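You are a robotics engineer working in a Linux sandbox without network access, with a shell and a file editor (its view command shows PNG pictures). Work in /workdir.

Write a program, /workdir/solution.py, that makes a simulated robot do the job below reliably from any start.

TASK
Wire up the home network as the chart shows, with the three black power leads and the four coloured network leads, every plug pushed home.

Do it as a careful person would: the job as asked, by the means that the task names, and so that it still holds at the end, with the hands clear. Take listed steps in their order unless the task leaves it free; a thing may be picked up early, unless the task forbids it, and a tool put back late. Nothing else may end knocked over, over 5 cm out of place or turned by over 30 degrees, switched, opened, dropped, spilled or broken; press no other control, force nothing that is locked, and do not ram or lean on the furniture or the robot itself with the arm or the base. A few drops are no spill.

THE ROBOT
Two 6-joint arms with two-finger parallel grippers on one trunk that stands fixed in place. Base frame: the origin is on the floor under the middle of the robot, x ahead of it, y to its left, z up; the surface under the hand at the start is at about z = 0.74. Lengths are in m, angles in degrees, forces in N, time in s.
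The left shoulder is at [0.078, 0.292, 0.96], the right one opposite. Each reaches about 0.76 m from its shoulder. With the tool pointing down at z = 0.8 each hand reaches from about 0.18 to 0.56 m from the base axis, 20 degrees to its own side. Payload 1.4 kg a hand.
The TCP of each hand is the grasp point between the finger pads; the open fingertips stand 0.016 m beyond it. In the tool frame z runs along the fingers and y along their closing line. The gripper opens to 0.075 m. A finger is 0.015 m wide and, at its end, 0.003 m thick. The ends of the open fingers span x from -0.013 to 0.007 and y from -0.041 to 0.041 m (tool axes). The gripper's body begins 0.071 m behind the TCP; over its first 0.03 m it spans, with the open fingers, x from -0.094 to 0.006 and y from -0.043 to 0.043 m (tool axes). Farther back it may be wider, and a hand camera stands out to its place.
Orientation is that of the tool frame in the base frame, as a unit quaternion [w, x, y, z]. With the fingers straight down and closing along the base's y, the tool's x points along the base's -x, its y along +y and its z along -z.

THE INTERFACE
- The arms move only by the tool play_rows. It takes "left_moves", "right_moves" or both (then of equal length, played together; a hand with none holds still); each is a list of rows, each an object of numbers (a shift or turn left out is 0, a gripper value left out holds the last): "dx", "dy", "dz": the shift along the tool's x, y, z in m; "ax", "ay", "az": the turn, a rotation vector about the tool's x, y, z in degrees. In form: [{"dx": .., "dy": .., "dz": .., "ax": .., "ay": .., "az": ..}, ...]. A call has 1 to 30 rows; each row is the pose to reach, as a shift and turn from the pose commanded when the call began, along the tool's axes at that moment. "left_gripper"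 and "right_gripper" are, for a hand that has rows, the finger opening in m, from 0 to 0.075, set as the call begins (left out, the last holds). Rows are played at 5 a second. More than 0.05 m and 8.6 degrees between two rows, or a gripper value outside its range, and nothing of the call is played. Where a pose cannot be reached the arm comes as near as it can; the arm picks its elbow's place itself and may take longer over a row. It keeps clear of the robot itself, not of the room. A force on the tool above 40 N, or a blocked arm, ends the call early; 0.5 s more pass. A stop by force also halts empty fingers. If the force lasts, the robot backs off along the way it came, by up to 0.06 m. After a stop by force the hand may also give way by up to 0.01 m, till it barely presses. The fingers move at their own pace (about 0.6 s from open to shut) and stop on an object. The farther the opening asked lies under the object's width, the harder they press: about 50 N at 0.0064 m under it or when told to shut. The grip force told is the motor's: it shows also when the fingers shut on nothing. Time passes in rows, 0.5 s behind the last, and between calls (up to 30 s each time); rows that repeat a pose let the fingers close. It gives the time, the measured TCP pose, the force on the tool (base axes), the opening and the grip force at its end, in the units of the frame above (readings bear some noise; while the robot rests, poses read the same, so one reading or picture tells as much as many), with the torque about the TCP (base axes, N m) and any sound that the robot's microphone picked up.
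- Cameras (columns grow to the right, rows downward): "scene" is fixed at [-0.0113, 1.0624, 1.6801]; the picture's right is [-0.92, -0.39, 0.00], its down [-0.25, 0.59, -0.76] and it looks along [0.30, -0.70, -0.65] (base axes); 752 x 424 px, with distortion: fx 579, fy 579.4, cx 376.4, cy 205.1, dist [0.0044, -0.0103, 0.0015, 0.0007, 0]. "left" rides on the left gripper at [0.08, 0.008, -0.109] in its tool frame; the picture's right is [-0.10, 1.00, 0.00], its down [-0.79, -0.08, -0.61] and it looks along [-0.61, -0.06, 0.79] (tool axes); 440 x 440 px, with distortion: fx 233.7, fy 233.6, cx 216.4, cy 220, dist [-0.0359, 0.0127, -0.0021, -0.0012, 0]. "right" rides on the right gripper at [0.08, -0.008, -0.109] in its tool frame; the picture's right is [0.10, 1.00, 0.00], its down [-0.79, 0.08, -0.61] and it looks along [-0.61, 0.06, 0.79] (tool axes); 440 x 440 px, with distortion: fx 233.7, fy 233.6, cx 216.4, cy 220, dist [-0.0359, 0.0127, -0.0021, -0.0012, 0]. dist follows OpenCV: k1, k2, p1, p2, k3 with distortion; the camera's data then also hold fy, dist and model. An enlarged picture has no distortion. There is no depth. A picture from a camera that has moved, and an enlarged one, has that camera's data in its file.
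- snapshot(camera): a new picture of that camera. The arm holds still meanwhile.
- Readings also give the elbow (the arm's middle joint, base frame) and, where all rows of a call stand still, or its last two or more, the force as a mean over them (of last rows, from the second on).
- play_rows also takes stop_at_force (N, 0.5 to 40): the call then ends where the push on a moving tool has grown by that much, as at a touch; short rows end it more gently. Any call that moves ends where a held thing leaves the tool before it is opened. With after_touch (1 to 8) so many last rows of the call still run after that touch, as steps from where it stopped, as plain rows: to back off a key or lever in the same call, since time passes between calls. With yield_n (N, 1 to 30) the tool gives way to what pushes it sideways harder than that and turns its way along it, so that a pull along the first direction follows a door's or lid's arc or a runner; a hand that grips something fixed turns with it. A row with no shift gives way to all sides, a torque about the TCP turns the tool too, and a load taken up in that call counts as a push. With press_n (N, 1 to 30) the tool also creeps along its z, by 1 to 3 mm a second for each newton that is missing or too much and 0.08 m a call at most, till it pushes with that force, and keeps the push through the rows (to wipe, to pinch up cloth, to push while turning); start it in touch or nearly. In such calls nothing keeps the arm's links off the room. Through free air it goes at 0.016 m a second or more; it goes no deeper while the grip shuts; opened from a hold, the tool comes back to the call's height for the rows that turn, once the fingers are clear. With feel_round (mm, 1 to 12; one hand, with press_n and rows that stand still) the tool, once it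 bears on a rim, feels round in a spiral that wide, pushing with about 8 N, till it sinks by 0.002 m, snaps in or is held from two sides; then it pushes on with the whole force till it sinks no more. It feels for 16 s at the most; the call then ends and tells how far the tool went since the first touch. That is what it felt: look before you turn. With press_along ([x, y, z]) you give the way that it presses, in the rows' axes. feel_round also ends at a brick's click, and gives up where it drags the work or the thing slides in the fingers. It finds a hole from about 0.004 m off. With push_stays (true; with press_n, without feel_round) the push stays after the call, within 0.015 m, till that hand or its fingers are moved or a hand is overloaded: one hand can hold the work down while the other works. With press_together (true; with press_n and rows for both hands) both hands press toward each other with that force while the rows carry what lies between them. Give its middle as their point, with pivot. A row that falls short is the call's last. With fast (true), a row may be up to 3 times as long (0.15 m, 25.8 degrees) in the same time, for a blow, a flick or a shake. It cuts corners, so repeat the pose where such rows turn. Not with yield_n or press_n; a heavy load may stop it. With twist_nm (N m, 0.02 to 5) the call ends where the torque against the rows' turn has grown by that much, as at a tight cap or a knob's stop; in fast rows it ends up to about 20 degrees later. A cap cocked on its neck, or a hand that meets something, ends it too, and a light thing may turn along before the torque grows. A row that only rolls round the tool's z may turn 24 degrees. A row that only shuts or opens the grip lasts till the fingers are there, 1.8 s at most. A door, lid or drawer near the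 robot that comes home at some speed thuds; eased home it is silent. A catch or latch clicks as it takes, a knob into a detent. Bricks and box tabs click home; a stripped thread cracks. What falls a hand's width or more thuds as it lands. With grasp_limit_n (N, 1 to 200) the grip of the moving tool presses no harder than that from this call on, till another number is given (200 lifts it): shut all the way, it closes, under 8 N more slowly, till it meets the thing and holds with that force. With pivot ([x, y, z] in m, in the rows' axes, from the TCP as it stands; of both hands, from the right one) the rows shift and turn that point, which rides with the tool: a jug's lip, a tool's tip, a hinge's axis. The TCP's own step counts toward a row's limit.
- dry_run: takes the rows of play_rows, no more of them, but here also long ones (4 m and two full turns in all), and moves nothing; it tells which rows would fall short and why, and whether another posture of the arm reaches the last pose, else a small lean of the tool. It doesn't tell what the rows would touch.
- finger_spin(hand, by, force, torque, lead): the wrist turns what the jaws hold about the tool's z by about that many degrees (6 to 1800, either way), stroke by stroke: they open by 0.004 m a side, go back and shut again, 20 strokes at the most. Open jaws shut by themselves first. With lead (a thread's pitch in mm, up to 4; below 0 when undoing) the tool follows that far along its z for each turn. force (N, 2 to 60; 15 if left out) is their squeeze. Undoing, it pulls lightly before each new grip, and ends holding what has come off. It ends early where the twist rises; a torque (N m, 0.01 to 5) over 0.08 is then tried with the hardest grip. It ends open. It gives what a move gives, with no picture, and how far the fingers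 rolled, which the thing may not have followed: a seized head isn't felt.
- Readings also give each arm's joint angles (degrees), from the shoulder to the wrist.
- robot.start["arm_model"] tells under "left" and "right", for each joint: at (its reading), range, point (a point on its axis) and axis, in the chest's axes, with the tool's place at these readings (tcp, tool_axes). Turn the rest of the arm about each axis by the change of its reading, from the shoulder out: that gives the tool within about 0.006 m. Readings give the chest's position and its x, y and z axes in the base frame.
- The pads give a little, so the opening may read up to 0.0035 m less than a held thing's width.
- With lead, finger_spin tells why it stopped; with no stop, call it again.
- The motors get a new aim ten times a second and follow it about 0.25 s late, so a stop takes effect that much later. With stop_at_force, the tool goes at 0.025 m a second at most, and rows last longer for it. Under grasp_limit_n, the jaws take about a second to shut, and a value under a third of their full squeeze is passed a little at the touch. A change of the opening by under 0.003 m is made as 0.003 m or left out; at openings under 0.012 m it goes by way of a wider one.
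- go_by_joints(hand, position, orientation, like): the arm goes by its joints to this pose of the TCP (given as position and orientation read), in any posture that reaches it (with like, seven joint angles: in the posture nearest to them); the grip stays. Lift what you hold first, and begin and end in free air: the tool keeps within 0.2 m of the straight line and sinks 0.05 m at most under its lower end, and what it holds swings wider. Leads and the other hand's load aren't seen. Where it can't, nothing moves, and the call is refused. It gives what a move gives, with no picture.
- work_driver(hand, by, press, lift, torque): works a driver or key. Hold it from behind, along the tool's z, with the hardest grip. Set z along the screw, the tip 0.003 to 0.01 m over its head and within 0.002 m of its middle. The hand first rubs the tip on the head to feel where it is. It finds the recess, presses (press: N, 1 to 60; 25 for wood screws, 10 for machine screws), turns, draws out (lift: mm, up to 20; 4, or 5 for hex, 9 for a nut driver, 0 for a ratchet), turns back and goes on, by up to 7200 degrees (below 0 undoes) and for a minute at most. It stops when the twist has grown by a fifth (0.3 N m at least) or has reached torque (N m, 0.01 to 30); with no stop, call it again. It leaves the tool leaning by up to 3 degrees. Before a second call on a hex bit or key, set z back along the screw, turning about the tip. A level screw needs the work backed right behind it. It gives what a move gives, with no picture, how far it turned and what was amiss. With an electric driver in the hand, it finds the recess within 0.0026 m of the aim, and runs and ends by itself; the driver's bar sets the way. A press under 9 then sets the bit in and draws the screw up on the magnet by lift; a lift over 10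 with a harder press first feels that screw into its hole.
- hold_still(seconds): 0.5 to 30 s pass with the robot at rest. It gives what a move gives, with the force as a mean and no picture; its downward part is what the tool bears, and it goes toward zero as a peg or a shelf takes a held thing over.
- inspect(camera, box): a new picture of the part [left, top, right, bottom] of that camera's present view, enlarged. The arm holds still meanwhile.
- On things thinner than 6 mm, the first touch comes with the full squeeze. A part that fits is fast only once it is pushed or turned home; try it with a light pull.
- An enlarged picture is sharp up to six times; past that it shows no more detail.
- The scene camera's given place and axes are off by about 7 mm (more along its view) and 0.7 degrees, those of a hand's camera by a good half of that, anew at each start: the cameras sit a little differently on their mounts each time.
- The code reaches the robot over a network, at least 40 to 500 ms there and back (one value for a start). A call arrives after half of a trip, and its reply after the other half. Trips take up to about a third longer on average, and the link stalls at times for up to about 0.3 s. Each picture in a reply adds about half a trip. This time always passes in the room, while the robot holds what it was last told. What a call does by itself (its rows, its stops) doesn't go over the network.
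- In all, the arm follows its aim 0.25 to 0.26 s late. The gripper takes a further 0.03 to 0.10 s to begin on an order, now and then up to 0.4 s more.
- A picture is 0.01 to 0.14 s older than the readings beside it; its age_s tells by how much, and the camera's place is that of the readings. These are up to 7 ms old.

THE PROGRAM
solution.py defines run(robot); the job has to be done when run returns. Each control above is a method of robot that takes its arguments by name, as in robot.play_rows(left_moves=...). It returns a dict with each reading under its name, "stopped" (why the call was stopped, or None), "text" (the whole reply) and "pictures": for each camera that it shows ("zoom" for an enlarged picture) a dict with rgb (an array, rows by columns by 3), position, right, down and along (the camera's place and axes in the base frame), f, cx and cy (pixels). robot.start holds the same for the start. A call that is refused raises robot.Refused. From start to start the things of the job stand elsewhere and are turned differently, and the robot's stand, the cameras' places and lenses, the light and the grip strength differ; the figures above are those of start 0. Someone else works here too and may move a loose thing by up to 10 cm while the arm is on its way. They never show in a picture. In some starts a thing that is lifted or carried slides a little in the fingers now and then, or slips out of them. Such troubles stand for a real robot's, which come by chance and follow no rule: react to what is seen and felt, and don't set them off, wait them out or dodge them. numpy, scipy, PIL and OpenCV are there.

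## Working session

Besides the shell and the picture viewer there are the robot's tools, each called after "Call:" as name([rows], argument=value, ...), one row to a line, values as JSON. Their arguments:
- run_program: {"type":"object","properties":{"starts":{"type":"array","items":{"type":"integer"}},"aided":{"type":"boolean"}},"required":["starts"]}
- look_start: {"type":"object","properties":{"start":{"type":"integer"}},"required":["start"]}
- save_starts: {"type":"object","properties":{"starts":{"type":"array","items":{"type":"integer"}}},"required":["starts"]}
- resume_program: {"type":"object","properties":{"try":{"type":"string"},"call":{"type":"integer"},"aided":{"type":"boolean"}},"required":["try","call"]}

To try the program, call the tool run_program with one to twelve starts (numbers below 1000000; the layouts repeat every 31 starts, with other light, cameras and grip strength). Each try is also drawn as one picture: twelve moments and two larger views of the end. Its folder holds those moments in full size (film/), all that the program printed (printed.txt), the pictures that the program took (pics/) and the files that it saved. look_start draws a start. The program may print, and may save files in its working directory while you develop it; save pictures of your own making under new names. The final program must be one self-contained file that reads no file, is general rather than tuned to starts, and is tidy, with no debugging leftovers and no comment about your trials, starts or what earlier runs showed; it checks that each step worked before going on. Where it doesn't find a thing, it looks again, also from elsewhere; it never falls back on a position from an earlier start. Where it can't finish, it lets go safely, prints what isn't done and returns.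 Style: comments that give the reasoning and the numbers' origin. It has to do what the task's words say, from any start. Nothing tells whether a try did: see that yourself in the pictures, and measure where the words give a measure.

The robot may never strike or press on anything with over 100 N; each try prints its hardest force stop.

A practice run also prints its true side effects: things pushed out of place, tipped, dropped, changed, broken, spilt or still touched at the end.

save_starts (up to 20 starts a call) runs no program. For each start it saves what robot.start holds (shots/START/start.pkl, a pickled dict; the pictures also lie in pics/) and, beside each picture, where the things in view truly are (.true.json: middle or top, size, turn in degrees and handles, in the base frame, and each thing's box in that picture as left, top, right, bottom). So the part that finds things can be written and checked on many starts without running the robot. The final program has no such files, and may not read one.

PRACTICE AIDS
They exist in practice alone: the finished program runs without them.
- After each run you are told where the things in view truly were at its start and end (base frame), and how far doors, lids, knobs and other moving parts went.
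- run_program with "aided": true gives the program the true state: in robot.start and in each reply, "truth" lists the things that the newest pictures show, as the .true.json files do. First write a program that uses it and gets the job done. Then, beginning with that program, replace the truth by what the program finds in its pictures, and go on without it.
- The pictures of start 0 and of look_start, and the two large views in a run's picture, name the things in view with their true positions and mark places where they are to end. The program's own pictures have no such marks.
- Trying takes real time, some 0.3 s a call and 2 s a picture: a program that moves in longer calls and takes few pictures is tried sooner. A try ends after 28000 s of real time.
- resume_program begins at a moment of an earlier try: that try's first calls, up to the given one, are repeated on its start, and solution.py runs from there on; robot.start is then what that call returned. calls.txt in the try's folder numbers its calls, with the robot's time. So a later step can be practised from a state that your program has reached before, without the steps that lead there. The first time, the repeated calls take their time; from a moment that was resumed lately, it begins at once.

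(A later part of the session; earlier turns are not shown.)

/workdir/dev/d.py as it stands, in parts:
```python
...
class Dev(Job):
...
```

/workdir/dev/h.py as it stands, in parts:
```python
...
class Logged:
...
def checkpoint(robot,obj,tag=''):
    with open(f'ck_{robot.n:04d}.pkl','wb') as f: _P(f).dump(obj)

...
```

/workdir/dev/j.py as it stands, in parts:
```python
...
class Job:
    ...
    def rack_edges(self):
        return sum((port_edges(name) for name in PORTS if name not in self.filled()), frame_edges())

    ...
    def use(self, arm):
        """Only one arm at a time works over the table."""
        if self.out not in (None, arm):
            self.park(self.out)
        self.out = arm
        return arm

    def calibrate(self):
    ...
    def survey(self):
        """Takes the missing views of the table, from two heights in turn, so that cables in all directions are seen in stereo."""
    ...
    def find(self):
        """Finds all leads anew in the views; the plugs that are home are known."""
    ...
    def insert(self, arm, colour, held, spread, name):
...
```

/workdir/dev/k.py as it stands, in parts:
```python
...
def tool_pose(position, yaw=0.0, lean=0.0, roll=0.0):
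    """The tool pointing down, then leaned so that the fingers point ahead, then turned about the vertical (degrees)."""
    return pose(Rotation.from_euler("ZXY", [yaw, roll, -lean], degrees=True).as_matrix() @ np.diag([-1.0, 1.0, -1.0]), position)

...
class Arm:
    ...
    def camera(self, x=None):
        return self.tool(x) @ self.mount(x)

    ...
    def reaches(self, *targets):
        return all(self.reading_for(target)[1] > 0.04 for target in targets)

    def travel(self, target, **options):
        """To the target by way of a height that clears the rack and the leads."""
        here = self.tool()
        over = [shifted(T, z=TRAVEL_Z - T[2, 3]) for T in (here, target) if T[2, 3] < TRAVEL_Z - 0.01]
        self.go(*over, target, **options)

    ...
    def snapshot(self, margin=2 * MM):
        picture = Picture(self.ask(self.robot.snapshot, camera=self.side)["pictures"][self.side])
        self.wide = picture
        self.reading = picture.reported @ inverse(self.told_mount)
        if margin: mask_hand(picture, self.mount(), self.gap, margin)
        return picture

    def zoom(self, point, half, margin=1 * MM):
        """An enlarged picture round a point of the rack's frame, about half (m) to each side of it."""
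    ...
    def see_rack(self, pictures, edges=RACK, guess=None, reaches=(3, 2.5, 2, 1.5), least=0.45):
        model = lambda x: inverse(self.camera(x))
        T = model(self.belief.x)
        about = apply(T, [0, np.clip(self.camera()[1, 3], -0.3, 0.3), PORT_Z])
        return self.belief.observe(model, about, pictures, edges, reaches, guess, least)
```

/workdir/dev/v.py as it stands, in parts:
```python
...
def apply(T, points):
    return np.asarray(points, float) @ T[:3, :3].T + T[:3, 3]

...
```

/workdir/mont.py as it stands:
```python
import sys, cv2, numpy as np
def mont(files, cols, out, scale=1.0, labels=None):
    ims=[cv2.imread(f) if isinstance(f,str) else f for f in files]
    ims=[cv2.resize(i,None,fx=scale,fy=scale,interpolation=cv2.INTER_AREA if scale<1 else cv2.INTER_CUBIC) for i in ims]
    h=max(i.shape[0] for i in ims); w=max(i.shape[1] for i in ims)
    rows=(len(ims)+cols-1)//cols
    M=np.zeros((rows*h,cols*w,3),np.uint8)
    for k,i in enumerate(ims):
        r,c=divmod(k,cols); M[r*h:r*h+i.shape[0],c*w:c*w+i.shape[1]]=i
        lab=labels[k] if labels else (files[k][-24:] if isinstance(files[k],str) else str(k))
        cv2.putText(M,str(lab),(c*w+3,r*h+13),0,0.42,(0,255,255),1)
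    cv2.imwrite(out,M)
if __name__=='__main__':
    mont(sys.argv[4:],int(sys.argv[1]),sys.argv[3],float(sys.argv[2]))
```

```bash
cd /workdir/runs; for s in 26 29; do echo "== $s"; grep -v '  plug\|grasp 0.0\|calibrated' 017_start$s/notes.txt | grep -v 'shut 0.01[02]8' | cut -c1-150; done
```

```text
== 26
#72 PLAN blue switch 2 right 0.0 (-74,-172,6|-7,0) other (-85,-223,6|-4,-0)
#83 shut 0.013 [-0.7 -0.1 -0.5] [-0.8 -0.3  1.6]
#98 push switch 2 HOME 20 [-2.0, -0.3, 0.6] [6.5, -0.5, 1.8] [-12.7   0.   -3.6]
#109 PLAN blue wall LOFT right 0.0 (-64,-241,6|-25,0) other (0,-174,45|0,-0)
#120 shut 0.013 [ 1.1 -0.  -0.3] [0.9 0.2 0.2]
#134 push wall LOFT HOME 20 [-2.6, 0.3, 0.1] [5.5, -0.7, 1.9] [-13.    0.2  -3.3]
#147 PLAN black backup 9V left 0.0 (-76,87,6|13,0) other (-86,139,6|12,1)
#170 push backup 9V HOME 16 [-4.1, 2.0, 0.7] [4.2, 2.5, 1.4] [-15.2   2.5   4. ]
#179 PLAN black modem 9V left 0.0 (-85,142,6|38,-0) other (0,35,45|0,-0)
#209 push modem 9V HOME 20 [-3.6, -0.0, 0.1] [5.2, 0.4, 1.7] [-16.6   0.8   0. ]
#224 PLAN yellow router LAN2 left 0.0 (-63,6,6|-1,-0) other (-65,-50,6|-4,0)
#236 shut 0.013 [ 0.7  0.2 -0.5] [-1.7  1.   1.1]
#257 push router LAN2 HOME 20 [-2.6, 1.0, 1.3] [6.0, 1.8, 3.0] [-17.6   1.5  -1.3]
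#266 PLAN yellow switch 1 right 0.0 (-62,-48,6|-42,-0) other (0,90,45|0,-0)
#277 shut 0.0126 [ 0.6  0.  -0.5] [-1.5 -1.2  2.4]
#292 push switch 1 HOME 20 [-3.4, -0.5, 1.1] [5.2, -0.6, 1.9] [-18.3  -2.7   1.8]
#306 PLAN black router 12V left 0.77 (-50,222,7|-26,2) other (-77,175,6|-27,0)
#306 shift 0.31 left [-113.  255.   18.] 0.13 [-164.  241.   18.]
#312 pinched 0.0022 [-1.   0.4 -1.3] [-1.2  0.4  1.9]
#315 laid 0.0018
#323 PLAN black router 12V left 0.0 (-110,280,6|6,-0) other (-77,176,6|-28,0)
#349 push router 12V HOME 24 [-2.0, 0.4, 0.8] [8.3, 0.9, 3.2] [-16.7   0.1  -5.9]
#358 PLAN black backup 12V left 0.11 (-72,174,6|-21,-0) other (0,212,45|0,-0)
#383 push backup 12V HOME 24 [-2.1, 2.1, 0.4] [8.6, 3.6, 2.3] [-18.8   3.4   0.4]
#396 PLAN black switch 5V right 0.0 (-83,-131,6|4,0) other (-99,-77,11|5,11)
#424 push switch 5V HOME 20 [-3.2, -1.2, -0.0] [6.1, -1.4, 1.4] [-18.5  -3.3   2.4]
#433 PLAN black backup 5V right 0.0 (-62,-56,6|16,-17) other (0,-98,45|0,-0)
#461 push backup 5V failed 12 [-4.0, -2.3, 0.8] [-2.3, -2.6, 1.5] [-8.5  1.9  1.1]
#476 push backup 5V HOME 16 [-4.6, -2.4, -0.4] [3.4, -2.6, 1.0] [-15.9  -2.3   1.7]
#489 PLAN green switch 3 right 0.0 (-32,-262,6|-7,1) other (-38,-317,6|-10,0)
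#499 shut 0.0126 [-0.2  0.6  0. ] [-1.6 -0.5  1.7]
#516 push switch 3 HOME 20 [-2.9, -0.4, 1.0] [5.6, -0.8, 2.5] [-10.   -0.4  -6.8]
#527 PLAN green wall STUDY right 21.23 (-38,-319,6|-28,-0) other (0,-212,45|0,-0)
#527 shift 2.63 right [-145. -263.   19.] 0.43 [-168. -206.   19.]
#536 pinched 0.0029 [-2.2 -3.8  0.8] [-3.6 -0.6 21. ]
#539 laid 0.0029
#549 PLAN green wall STUDY right 0.01 (-40,-277,6|-18,-0) other (0,-212,45|0,-0)
#559 shut 0.0126 [ 1.  -0.8 -0.8] [-0.5 -0.4  1.9]
#573 push wall STUDY HOME 16 [-2.2, -0.9, -0.4] [5.0, -0.3, 1.3] [-8.6  0.4 -1.1]
#584 PLAN red modem LAN left 0.13 (-133,131,6|-24,-2) other (-139,113,6|-11,-0)
#591 grasp 0.21 0.022 0.0 0.12
#595 shut 0.013 [ 0.8 -0.1 -0. ] [-0.9  0.8  0.9]
#609 push modem LAN HOME 20 [-0.5, -0.4, 0.7] [5.9, -0.8, 2.6] [-15.2  -0.9  -2.2]
#620 PLAN red router WAN left 0.0 (-132,120,6|-74,0) other (0,313,45|0,-0)
#630 shut 0.013 [ 0.  -0.1 -0.7] [-0.6  1.7  3.8]
#645 push router WAN HOME 24 [-1.5, 0.3, 0.6] [8.5, 0.9, 2.8] [-18.6   2.1  -1.3]
#659 port modem LAN [ 0.4 -0.  -0.2] 0.88 empty 0.5
#662 port modem 9V [-0.1 -0.3 -0. ] 0.89 empty 0.53
#665 port router 12V [ 0.9 -0.4  0.1] 0.65 empty 0.34
#668 port router WAN [0.7 0.1 0.2] 0.84 empty 0.37
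#671 port router LAN2 [ 0.4 -0.4 -0. ] 0.77 empty 0.34
#674 port backup 9V [ 0.4  0.9 -0.1] 0.88 empty 0.29
#677 port backup 12V [ 0.1  0.5 -0.1] 0.87 empty 0.22
#681 port backup 5V [-0.5  0.7  0. ] 0.82 empty 0.25
#684 port switch 5V [0.4 1.7 0.1] 0.56 empty 0.13
#687 port switch 1 [-0.2  0.5  0.1] 0.71 empty 0.25
#690 port switch 2 [ 0.3 -0.8 -0.2] 0.77 empty 0.18
#693 port switch 3 [-0.3 -0.3 -0.1] 0.88 empty 0.34
#696 port wall STUDY [ 0.3 -0.5  0.1] 0.86 empty 0.43
#699 port wall LOFT [-0.8 -0.4 -0.2] 0.89 empty 0.36
#700 END 14 734 122
== 29
#72 PLAN blue switch 2 right 0.0 (-100,-166,6|13,-0) other (-91,-220,6|11,-0)
#83 shut 0.0129 [ 0.9 -0.1  0.2] [-1.9 -0.9  1.1]
#98 push switch 2 HOME 20 [-2.0, -0.2, 0.4] [6.3, -0.9, 2.5] [-16.8   0.4  -1.6]
#109 PLAN blue wall LOFT right 0.0 (-45,-255,6|-25,-0) other (0,-174,45|0,-0)
#119 shut 0.0129 [ 0.2 -0.1  0.1] [-2.2 -0.7  1.8]
#134 push wall LOFT HOME 20 [-2.5, 0.7, 0.7] [6.2, 1.0, 2.9] [-13.4  -0.2  -5.7]
#147 PLAN black backup 9V left 0.0 (-60,67,6|-22,-0) other (-42,117,6|-23,0)
#172 push backup 9V HOME 20 [-3.3, 1.5, 0.9] [5.7, 2.2, 2.4] [-19.2   2.7  -0.6]
#187 PLAN black modem 9V left 0.0 (-40,117,6|15,0) other (0,35,45|0,-0)
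#213 push modem 9V HOME 16 [-3.2, 0.0, 0.7] [3.7, 0.4, 2.0] [-14.5   0.3   1.5]
#229 PLAN yellow router LAN2 left 0.0 (-65,2,6|-37,0) other (-96,-42,6|-37,0)
#240 shut 0.0129 [-0.5  0.3 -0.4] [-0.2  0.2  1.5]
#255 push router LAN2 HOME 20 [-2.2, 0.4, 0.7] [5.8, 1.1, 2.7] [-17.7   2.4  -0.3]
#269 PLAN yellow switch 1 right 0.0 (-97,-44,6|-57,-0) other (0,90,45|0,-0)
#279 shut 0.0129 [-0.8  0.  -0.1] [-0.4 -0.5  1.3]
#293 push switch 1 HOME 16 [-2.2, -1.0, 0.5] [4.2, -1.2, 1.5] [-14.5  -0.5   2.2]
#307 PLAN black router 12V left 0.53 (-41,227,7|-9,3) other (-51,175,6|-7,0)
#313 grasp 0.43 0.028 0.022 0.176
#321 shut 0.0111 [-6.8  0.2 -1.9] [3.1 1.4 3.3]
#339 push router 12V HOME 20 [-2.9, 0.9, 0.5] [6.0, 1.1, 2.4] [-18.4  -0.2  -0.3]
#348 PLAN black backup 12V left 0.0 (-49,175,6|6,0) other (0,212,45|0,-0)
#374 push backup 12V HOME 24 [-1.4, 2.4, 0.7] [8.5, 3.0, 2.8] [-14.   -1.3   0.3]
#393 PLAN black switch 5V right 0.0 (-123,-89,6|34,-0) other (-154,-45,6|34,-0)
#404 shut 0.0111 [0.3 0.6 0.1] [-1.3 -1.   0.8]
#419 push switch 5V HOME 20 [-2.0, -1.1, 0.5] [6.9, -1.7, 2.2] [-11.9   0.7  -2. ]
#428 PLAN black backup 5V right 0.0 (-157,-35,6|78,-0) other (0,-98,45|0,-0)
#439 shut 0.0111 [-1.   0.5  0.3] [-0.4 -0.6  2.8]
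#454 push backup 5V HOME 20 [-2.8, -2.3, 0.9] [6.3, -2.8, 2.6] [-16.3  -2.6  -0.2]
#465 PLAN green wall STUDY right 0.32 (-84,-316,7|14,-0) other (-95,-262,6|13,-5)
#471 grasp 0.48 0.022 -0.012 0.216
#476 TROUBLE stopped in row 2 (right hand): the force on the tool passed its limit at 42 N (the readings are from after the stop); the commanded pose 
#484 PLAN red modem LAN left 0.0 (-136,275,6|35,0) other (-88,144,10|3,-1)
#495 shut 0.0129 [ 0.2  0.2 -0.1] [ 1.  -0.6  1.8]
#513 push modem LAN HOME 20 [-1.8, 0.5, 1.0] [6.1, 0.5, 2.8] [-12.6   0.1  -6.7]
#524 PLAN red router WAN left 0.81 (-93,139,10|-57,1) other (0,313,45|0,-0)
#524 shift 0.39 left [-129.  200.   18.] 0.15 [-184.  256.   18.]
#531 pinched 0.003 [-0.5  0.3 -1.4] [-0.2 -0.4  1.4]
#534 laid 0.003
#544 PLAN red router WAN left 0.0 (-230,207,6|-115,-0) other (0,313,45|0,-0)
#555 shut 0.0129 [-0.3 -0.6 -0.5] [ 1.9 -0.5  3.2]
#571 push router WAN HOME 20 [-1.8, 0.7, 0.4] [6.5, 0.9, 2.4] [-11.4  -0.9   0.4]
#582 PLAN green wall STUDY right 0.71 (-82,-316,6|14,-0) other (-93,-264,6|12,-6)
#582 shift 0.11 right [-125. -327.   18.] 0.0 [-123. -259.   18.]
#590 pinched 0.003 [-0.6 -0.8 -0.8] [-0.3  0.   1. ]
#593 laid 0.003
#601 find green [(1.09)] 0.01
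#601 PLAN green switch 3 right 0.12 (-84,-258,12|-25,6) other (-259,-241,7|146,-1)
#607 grasp 0.52 0.028 0.012 0.096
#612 shut 0.0135 [-0.1  0.1 -0.4] [ 0.4 -0.8 -0.6]
#631 push switch 3 failed 12 [-16.0, -1.2, -3.9] [-9.2, -1.4, -3.8] [-14.3  -0.3  -9.3]
#649 push switch 3 failed 12 [-11.3, -0.8, -2.4] [-9.9, -1.1, -1.9] [-19.2  -0.6  -5.5]
#667 push switch 3 failed 12 [-10.8, -0.7, -1.8] [-9.7, -1.2, -1.7] [-18.9  -0.4  -4.4]
#685 push switch 3 failed 12 [-11.2, -1.3, -2.9] [-10.6, -1.4, -2.1] [-16.1   0.5   0.6]
#703 push switch 3 failed 12 [-11.1, -0.2, -2.3] [-10.3, 0.3, -1.3] [-18.8  -1.7  -2.3]
#721 push switch 3 failed 12 [-11.2, -1.3, -1.7] [-10.0, -1.4, -1.0] [-19.1   0.9  -4.6]
#723 TROUBLE the plug won't go into switch 3
#731 find green [(1.03)] 0.09
#731 PLAN green switch 3 right 1.04 (-26,-208,8|-0,4) other (-151,-253,8|-165,-2)
#731 shift 0.91 right [-148. -201.   19.] 0.43 [-179. -228.   19.]
#740 pinched 0.0036 [-0.4 -5.1  0.2] [-3.5 -0.7 17.8]
#743 laid 0.0033
#751 PLAN green wall STUDY right 0.0 (-52,-209,6|28,-0) other (-77,-167,10|31,-1)
#762 shut 0.0129 [ 0.7  0.2 -0.3] [0.2 0.3 1.6]
#776 push wall STUDY HOME 20 [-2.8, 0.3, 1.4] [5.1, 0.1, 2.9] [-16.5  -0.3  -0.2]
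#787 PLAN green switch 3 right 4.53 (-75,-163,10|48,-3) other (0,-271,45|0,-0)
#787 shift 0.26 right [-131. -231.   18.] 0.19 [-140. -246.   18.]
#793 pinched 0.0033 [-1.7  1.2 -0.1] [1.2 1.3 5.2]
#796 laid 0.0033
#806 PLAN green switch 3 right 2.73 (-35,-185,11|27,3) other (0,-271,45|0,-0)
#806 shift 0.2 right [ -78. -207.   21.] 0.14 [ -83. -227.   19.]
#814 pinched 0.0033 [ 0.2  0.8 -1.3] [0.1 0.6 1.2]
#817 laid 0.0033
#825 PLAN green switch 3 right 0.0 (-29,-202,6|21,-0) other (0,-271,45|0,-0)
#839 shut 0.0129 [ 0.  -0.4 -0.2] [-0.6  0.   1.8]
#852 push switch 3 HOME 16 [-2.6, -1.4, 1.0] [4.3, -1.3, 2.3] [-7.9  0.3  0. ]
#864 port wall LOFT [ 0.6 -0.4 -0.1] 0.83 empty 0.48
#867 port wall STUDY [ 0.7 -1.4  0. ] 0.84 empty 0.47
#870 port switch 3 [ 0.9 -0.9  0.1] 0.83 empty 0.35
#873 port switch 2 [-0.3 -1.1 -0.1] 0.88 empty 0.32
#876 port switch 1 [ 0.3 -0.   0. ] 0.7 empty 0.29
#879 port switch 5V [ 3.7 -0.9  0.1] 0.47 empty 0.25
#882 port backup 5V [ 0.4  0.3 -0. ] 0.74 empty 0.24
#885 port backup 12V [-0.8  1.9  0.1] 0.85 empty 0.33
#889 port backup 9V [ 0.7  0.6 -0.1] 0.94 empty 0.16
#892 port router LAN2 [ 1.2 -0.4  0.2] 0.8 empty 0.36
#895 port router WAN [0.9 0.1 0.1] 0.89 empty 0.29
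#898 port router 12V [0.7 0.1 0.2] 0.57 empty 0.25
#901 port modem 9V [-0.5 -0.5 -0.1] 0.96 empty 0.54
#904 port modem LAN [ 0.6  0.2 -0.1] 0.88 empty 0.43
#905 END 14 1043 143
```

```bash
cd /workdir/runs; p(){ python - "$@" <<'E'
import sys
run,a,b=sys.argv[1],int(sys.argv[2]),int(sys.argv[3])
for l in open(run+'/push.txt'):
    t=eval(l)
    if a<=t[0]<=b: print(t[0],t[1][0],t[2],t[3],t[4],t[5],t[6],t[9])
E
}; p 017_start1 540 564; echo; p 017_start23 125 147; echo; p 017_start23 178 200; echo; p 017_start12 392 412; echo; grep -A0 '  plug' 017_start12/notes.txt | awk -F'[# ]' '$2>375 && $2<470' | cut -c1-130;  grep -A0 '  plug' 017_start29/notes.txt | awk -F'[# ]' '$2>600 && $2<725' | cut -c1-130
```

```text
547 r wall LOFT 0 [-14.43, -0.58, -2.55] [-0.11, -1.35, -0.23] [-6.35, -0.48, 6.69] False
548 r wall LOFT 4 [-12.97, -0.09, -2.18] [-0.04, -1.61, -0.37] [-7.42, -0.61, 0.6] False
549 r wall LOFT 8 [-11.74, -0.3, -2.81] [0.21, -2.34, -0.34] [-15.07, -0.84, 6.11] False
550 r wall LOFT 12 [-10.75, -0.47, -2.47] [0.06, -2.45, -0.41] [-18.27, -0.59, 7.31] False
559 r wall LOFT 0 [-12.76, -0.93, -0.4] [0.08, -1.2, -0.07] [-5.25, -0.46, 4.52] False
560 r wall LOFT 4 [-11.57, -1.15, 0.14] [0.23, -1.78, -0.36] [-12.23, -0.59, 10.34] False
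561 r wall LOFT 8 [-9.17, -1.71, 0.9] [0.26, -2.25, -0.62] [-16.62, -1.42, 13.84] False
562 r wall LOFT 12 [-2.95, -1.26, 1.48] [0.12, -1.06, -0.7] [-16.86, -1.87, 7.66] False
563 r wall LOFT 16 [2.24, -1.3, 2.3] [0.0, -0.34, -0.3] [-12.95, 0.11, 1.95] True

130 r wall LOFT 0 [-12.7, -0.5, -2.71] [0.24, -1.35, -0.17] [-5.23, -0.1, 3.51] False
131 r wall LOFT 4 [-11.45, -1.06, -2.78] [0.24, -1.72, -0.16] [-9.0, -0.11, 2.79] False
132 r wall LOFT 8 [-10.47, -1.31, -3.4] [0.2, -2.44, -0.28] [-13.88, 0.0, 4.66] False
133 r wall LOFT 12 [-9.55, -1.42, -3.15] [0.35, -2.81, -0.2] [-15.26, -0.32, 5.82] False
142 r wall LOFT 0 [-11.54, -0.17, -1.01] [0.26, -0.71, -0.15] [-5.77, -0.18, 6.3] False
143 r wall LOFT 4 [-5.38, -0.63, 0.2] [0.22, -0.1, 0.13] [-7.1, -0.05, 3.03] False
144 r wall LOFT 8 [-3.35, -1.13, 0.3] [0.13, -0.72, -0.21] [-13.71, -0.03, 5.37] False
145 r wall LOFT 12 [-1.75, -1.19, 0.56] [0.13, -0.72, -0.2] [-16.41, -0.93, 7.2] False
146 r wall LOFT 16 [3.35, -0.88, 1.54] [0.03, 0.15, -0.15] [-15.74, -0.86, 2.29] True

183 l backup 5V 0 [-10.28, 1.11, -0.03] [-0.35, -1.26, 0.97] [-9.27, 2.48, 7.62] False
184 l backup 5V 4 [-9.18, 1.44, 0.65] [-0.2, -1.26, 1.04] [-9.39, 0.84, 8.16] False
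185 l backup 5V 8 [-6.02, 2.05, 1.17] [0.08, -1.11, 0.82] [-12.75, 1.43, 9.13] False
186 l backup 5V 12 [-3.04, 2.26, 1.2] [0.12, -0.89, 0.93] [-16.48, 1.97, 9.8] False
196 l backup 5V 0 [-9.98, 1.47, 0.3] [-0.35, -0.97, 0.64] [-8.33, 2.73, 6.6] False
197 l backup 5V 4 [-7.89, 1.95, 0.56] [-0.53, -0.71, 0.82] [-9.91, 2.64, 5.06] False
198 l backup 5V 8 [-4.39, 2.23, 1.3] [-0.36, -0.75, 0.62] [-12.5, 2.26, 5.08] False
199 l backup 5V 12 [-2.41, 2.69, 1.73] [-0.17, -0.6, 0.45] [-16.67, 2.97, 6.11] False

395 r backup 5V 0 [-9.0, -0.12, -0.36] [0.19, -0.98, -0.36] [-6.32, -1.61, 3.77] False
396 r backup 5V 4 [-7.88, -0.33, 0.03] [0.42, -0.87, -0.42] [-6.26, -0.55, 4.3] False
397 r backup 5V 8 [-6.78, -1.27, 0.1] [0.38, -1.24, -0.87] [-13.47, -2.57, 5.62] False
398 r backup 5V 12 [-5.81, -1.78, 0.53] [0.25, -1.61, -0.82] [-16.57, -2.45, 7.58] False
408 r backup 5V 0 [-8.66, -1.31, -0.53] [0.26, -1.12, -0.42] [-6.34, -2.34, 5.08] False
409 r backup 5V 4 [-7.89, -1.96, 0.1] [0.46, -0.97, -0.59] [-6.13, 0.77, 5.47] False
410 r backup 5V 8 [-6.8, -2.36, -0.13] [0.52, -1.23, -0.71] [-14.45, -2.63, 7.85] False
411 r backup 5V 12 [-5.65, -3.31, 0.71] [0.62, -1.71, -0.71] [-15.08, -0.91, 6.75] False

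#378   plug [-28.9 -61.    8. ][-3.   5.1 -0.3] hand [  2.9   0.8 -88. ][-0.6  4.6 -0.3] 0.74
#381   plug [-28.9 -60.6   7.8][-2.9  5.8 -0.5] hand [ -5.9  -0.7 -36.4][ 0.3  0.5 -0.8] 0.48
#387   plug [-38.  -60.2  35.4][-2.2  7.6 -0.2] hand [ 0.1  0.  -0.2][ 0.3  1.6 -0.1] 0.2
#389   plug [-54.3 -42.   53.7][-0.5  0.  -0.4] hand [ 0.7 -0.2 -0.1][-0.1 -0.6 -0.2] 0.59
#401   plug [-54.4 -40.9  51.2][0.1 0.3 0. ] hand [ 0.6 -0.3 -0.1][-0.1 -0.1 -0. ] 0.61
#414   plug [-54.4 -39.9  50.9][ 0.2 -0.1 -0.1] hand [ 0.7 -0.4 -0.1][-0.1  0.  -0. ] 0.59
#426   plug [-56.4 -41.   49.9][ 0.3  0.3 -0.3] hand [ 0.5 -0.5 -0.2][ 0.3  0.8 -0.1] 0.44
#442   plug [-55.6 -40.2  49.6][ 0.3 -2.2 -0.2] hand [ 1.  -0.4 -0.2][ 0.1 -2.2 -0.2] 0.54
#454   plug [-54.2 -40.   49.5][ 0.  -2.5  0.1] hand [ 1.1 -0.2 -0.3][ 0.1 -2.7  0.1] 0.65
#604   plug [ -87.9 -256.1    9.9][-26.    4.2   0.3] hand [-12.3  -0.  -93.8][-2.3 -1.6  0. ] 0.59
#607   plug [ -88.  -255.8   10.1][-26.1   3.9   0.2] hand [ -5.    0.8 -34.8][ 0.  -0.6  0.4] 0.59
#614   plug [ -96.5 -254.5   40.7][-26.1   4.7   0.1] hand [-0.2  0.2  1.3][-0.3  0.8  0.1] 0.37
#616   plug [ -57.  -213.3   50.8][-1.6  0.1  0.3] hand [ 0.1 -0.1  1.5][-0.8  0.1  0.2] 0.46
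#634   plug [ -35.  -210.3   68.5][-0.6 10.5  0.7] hand [-0.1  0.1  3.1][-0.2  5.1  0.4] 0.55
#652   plug [ -35.8 -210.7   65.9][-0.3  8.5  0.2] hand [0.3 0.1 3.2][0.  3.  0.1] 0.46
#670   plug [ -34.8 -211.    67.9][-0.7 10.4  0.5] hand [-0.3  0.2  2.9][-0.3  5.1  0.2] 0.38
#688   plug [ -43.8 -212.1   58.5][-1.   1.5  0. ] hand [-0.4  0.3 -0.1][-0.5 -1.7  0.1] 0.38
#706   plug [ -38.8 -210.2   61.9][-0.2  2.5  0.4] hand [-0.5  0.2 -0.2][-0.3 -1.8  0. ] 0.31
```

```bash
cd /workdir/runs; rm -f ../tmp/a.png; ls 017_start29/plug_06*.jpg 017_start12/plug_03[789]*.jpg 017_start12/plug_04[0-4]*.jpg | tr '\n' ' '; python ../mont.py 5 0.7 ../tmp/a.png $(ls 017_start29/plug_06[0-5]*.jpg | head -5) $(ls 017_start12/plug_03[789]*.jpg 017_start12/plug_04[0-4]*.jpg | head -5)
```

```text
017_start12/plug_0378.jpg 017_start12/plug_0381.jpg 017_start12/plug_0387.jpg 017_start12/plug_0389.jpg 017_start12/plug_0401.jpg 017_start12/plug_0414.jpg 017_start12/plug_0426.jpg 017_start12/plug_0442.jpg 017_start29/plug_0604.jpg 017_start29/plug_0607.jpg 017_start29/plug_0614.jpg 017_start29/plug_0616.jpg 017_start29/plug_0634.jpg 017_start29/plug_0652.jpg 017_start29/plug_0670.jpg 017_start29/plug_0688.jpg 
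```

View /workdir/tmp/a.png

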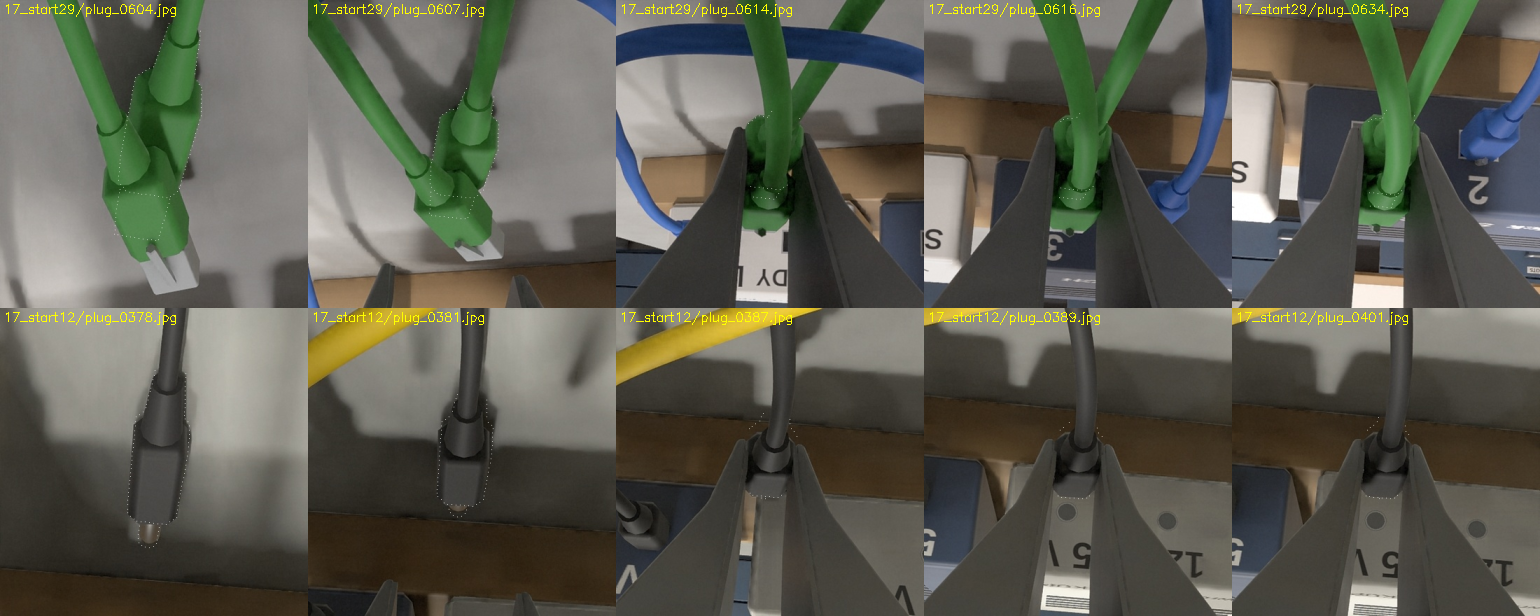

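```bash
cd /workdir
cat > dev/e6.py <<'E'
from d import *
import pickle
def run(robot):
    robot=Logged(robot); job=Dev(robot); job.calibrate(); job.survey(); job.find(); checkpoint(robot,job); n0=robot.n
    out=[]
    items=sorted([(p[1,3],l.colour,p) for l in job.leads for p in l.plugs if l.colour!='black'],key=lambda t:t[0]*-job.out.sign)
    for _,colour,plug in items:
        m=apply(plug,PLUG_MIDDLE)
        arm=job.arms[int(m[1]+job.belief.x[1]<0)]
        for lean in (10,20,30):
            target=tool_pose([m[0]+0.01+0.001*lean,m[1],0.10],0,lean)
            if arm.reaches(target): break
        job.use(arm).travel(target,grip=0.075)
        arm.see_rack([arm.snapshot()],job.rack_edges())
        z=arm.zoom(m,0.04); out.append((robot.n,colour,plug,arm.camera(),z))
    pickle.dump(out,open('looks.pkl','wb')); print('ck',n0,len(out))
E
cat > solution.py <<'E'
import sys
sys.path.insert(0,"/workdir/dev")
from e6 import run
E
df -h /workdir | tail -1; du -sh runs
```

```text
/dev/vda        252G  3.7G   78G   5% /
2.2G	runs
```

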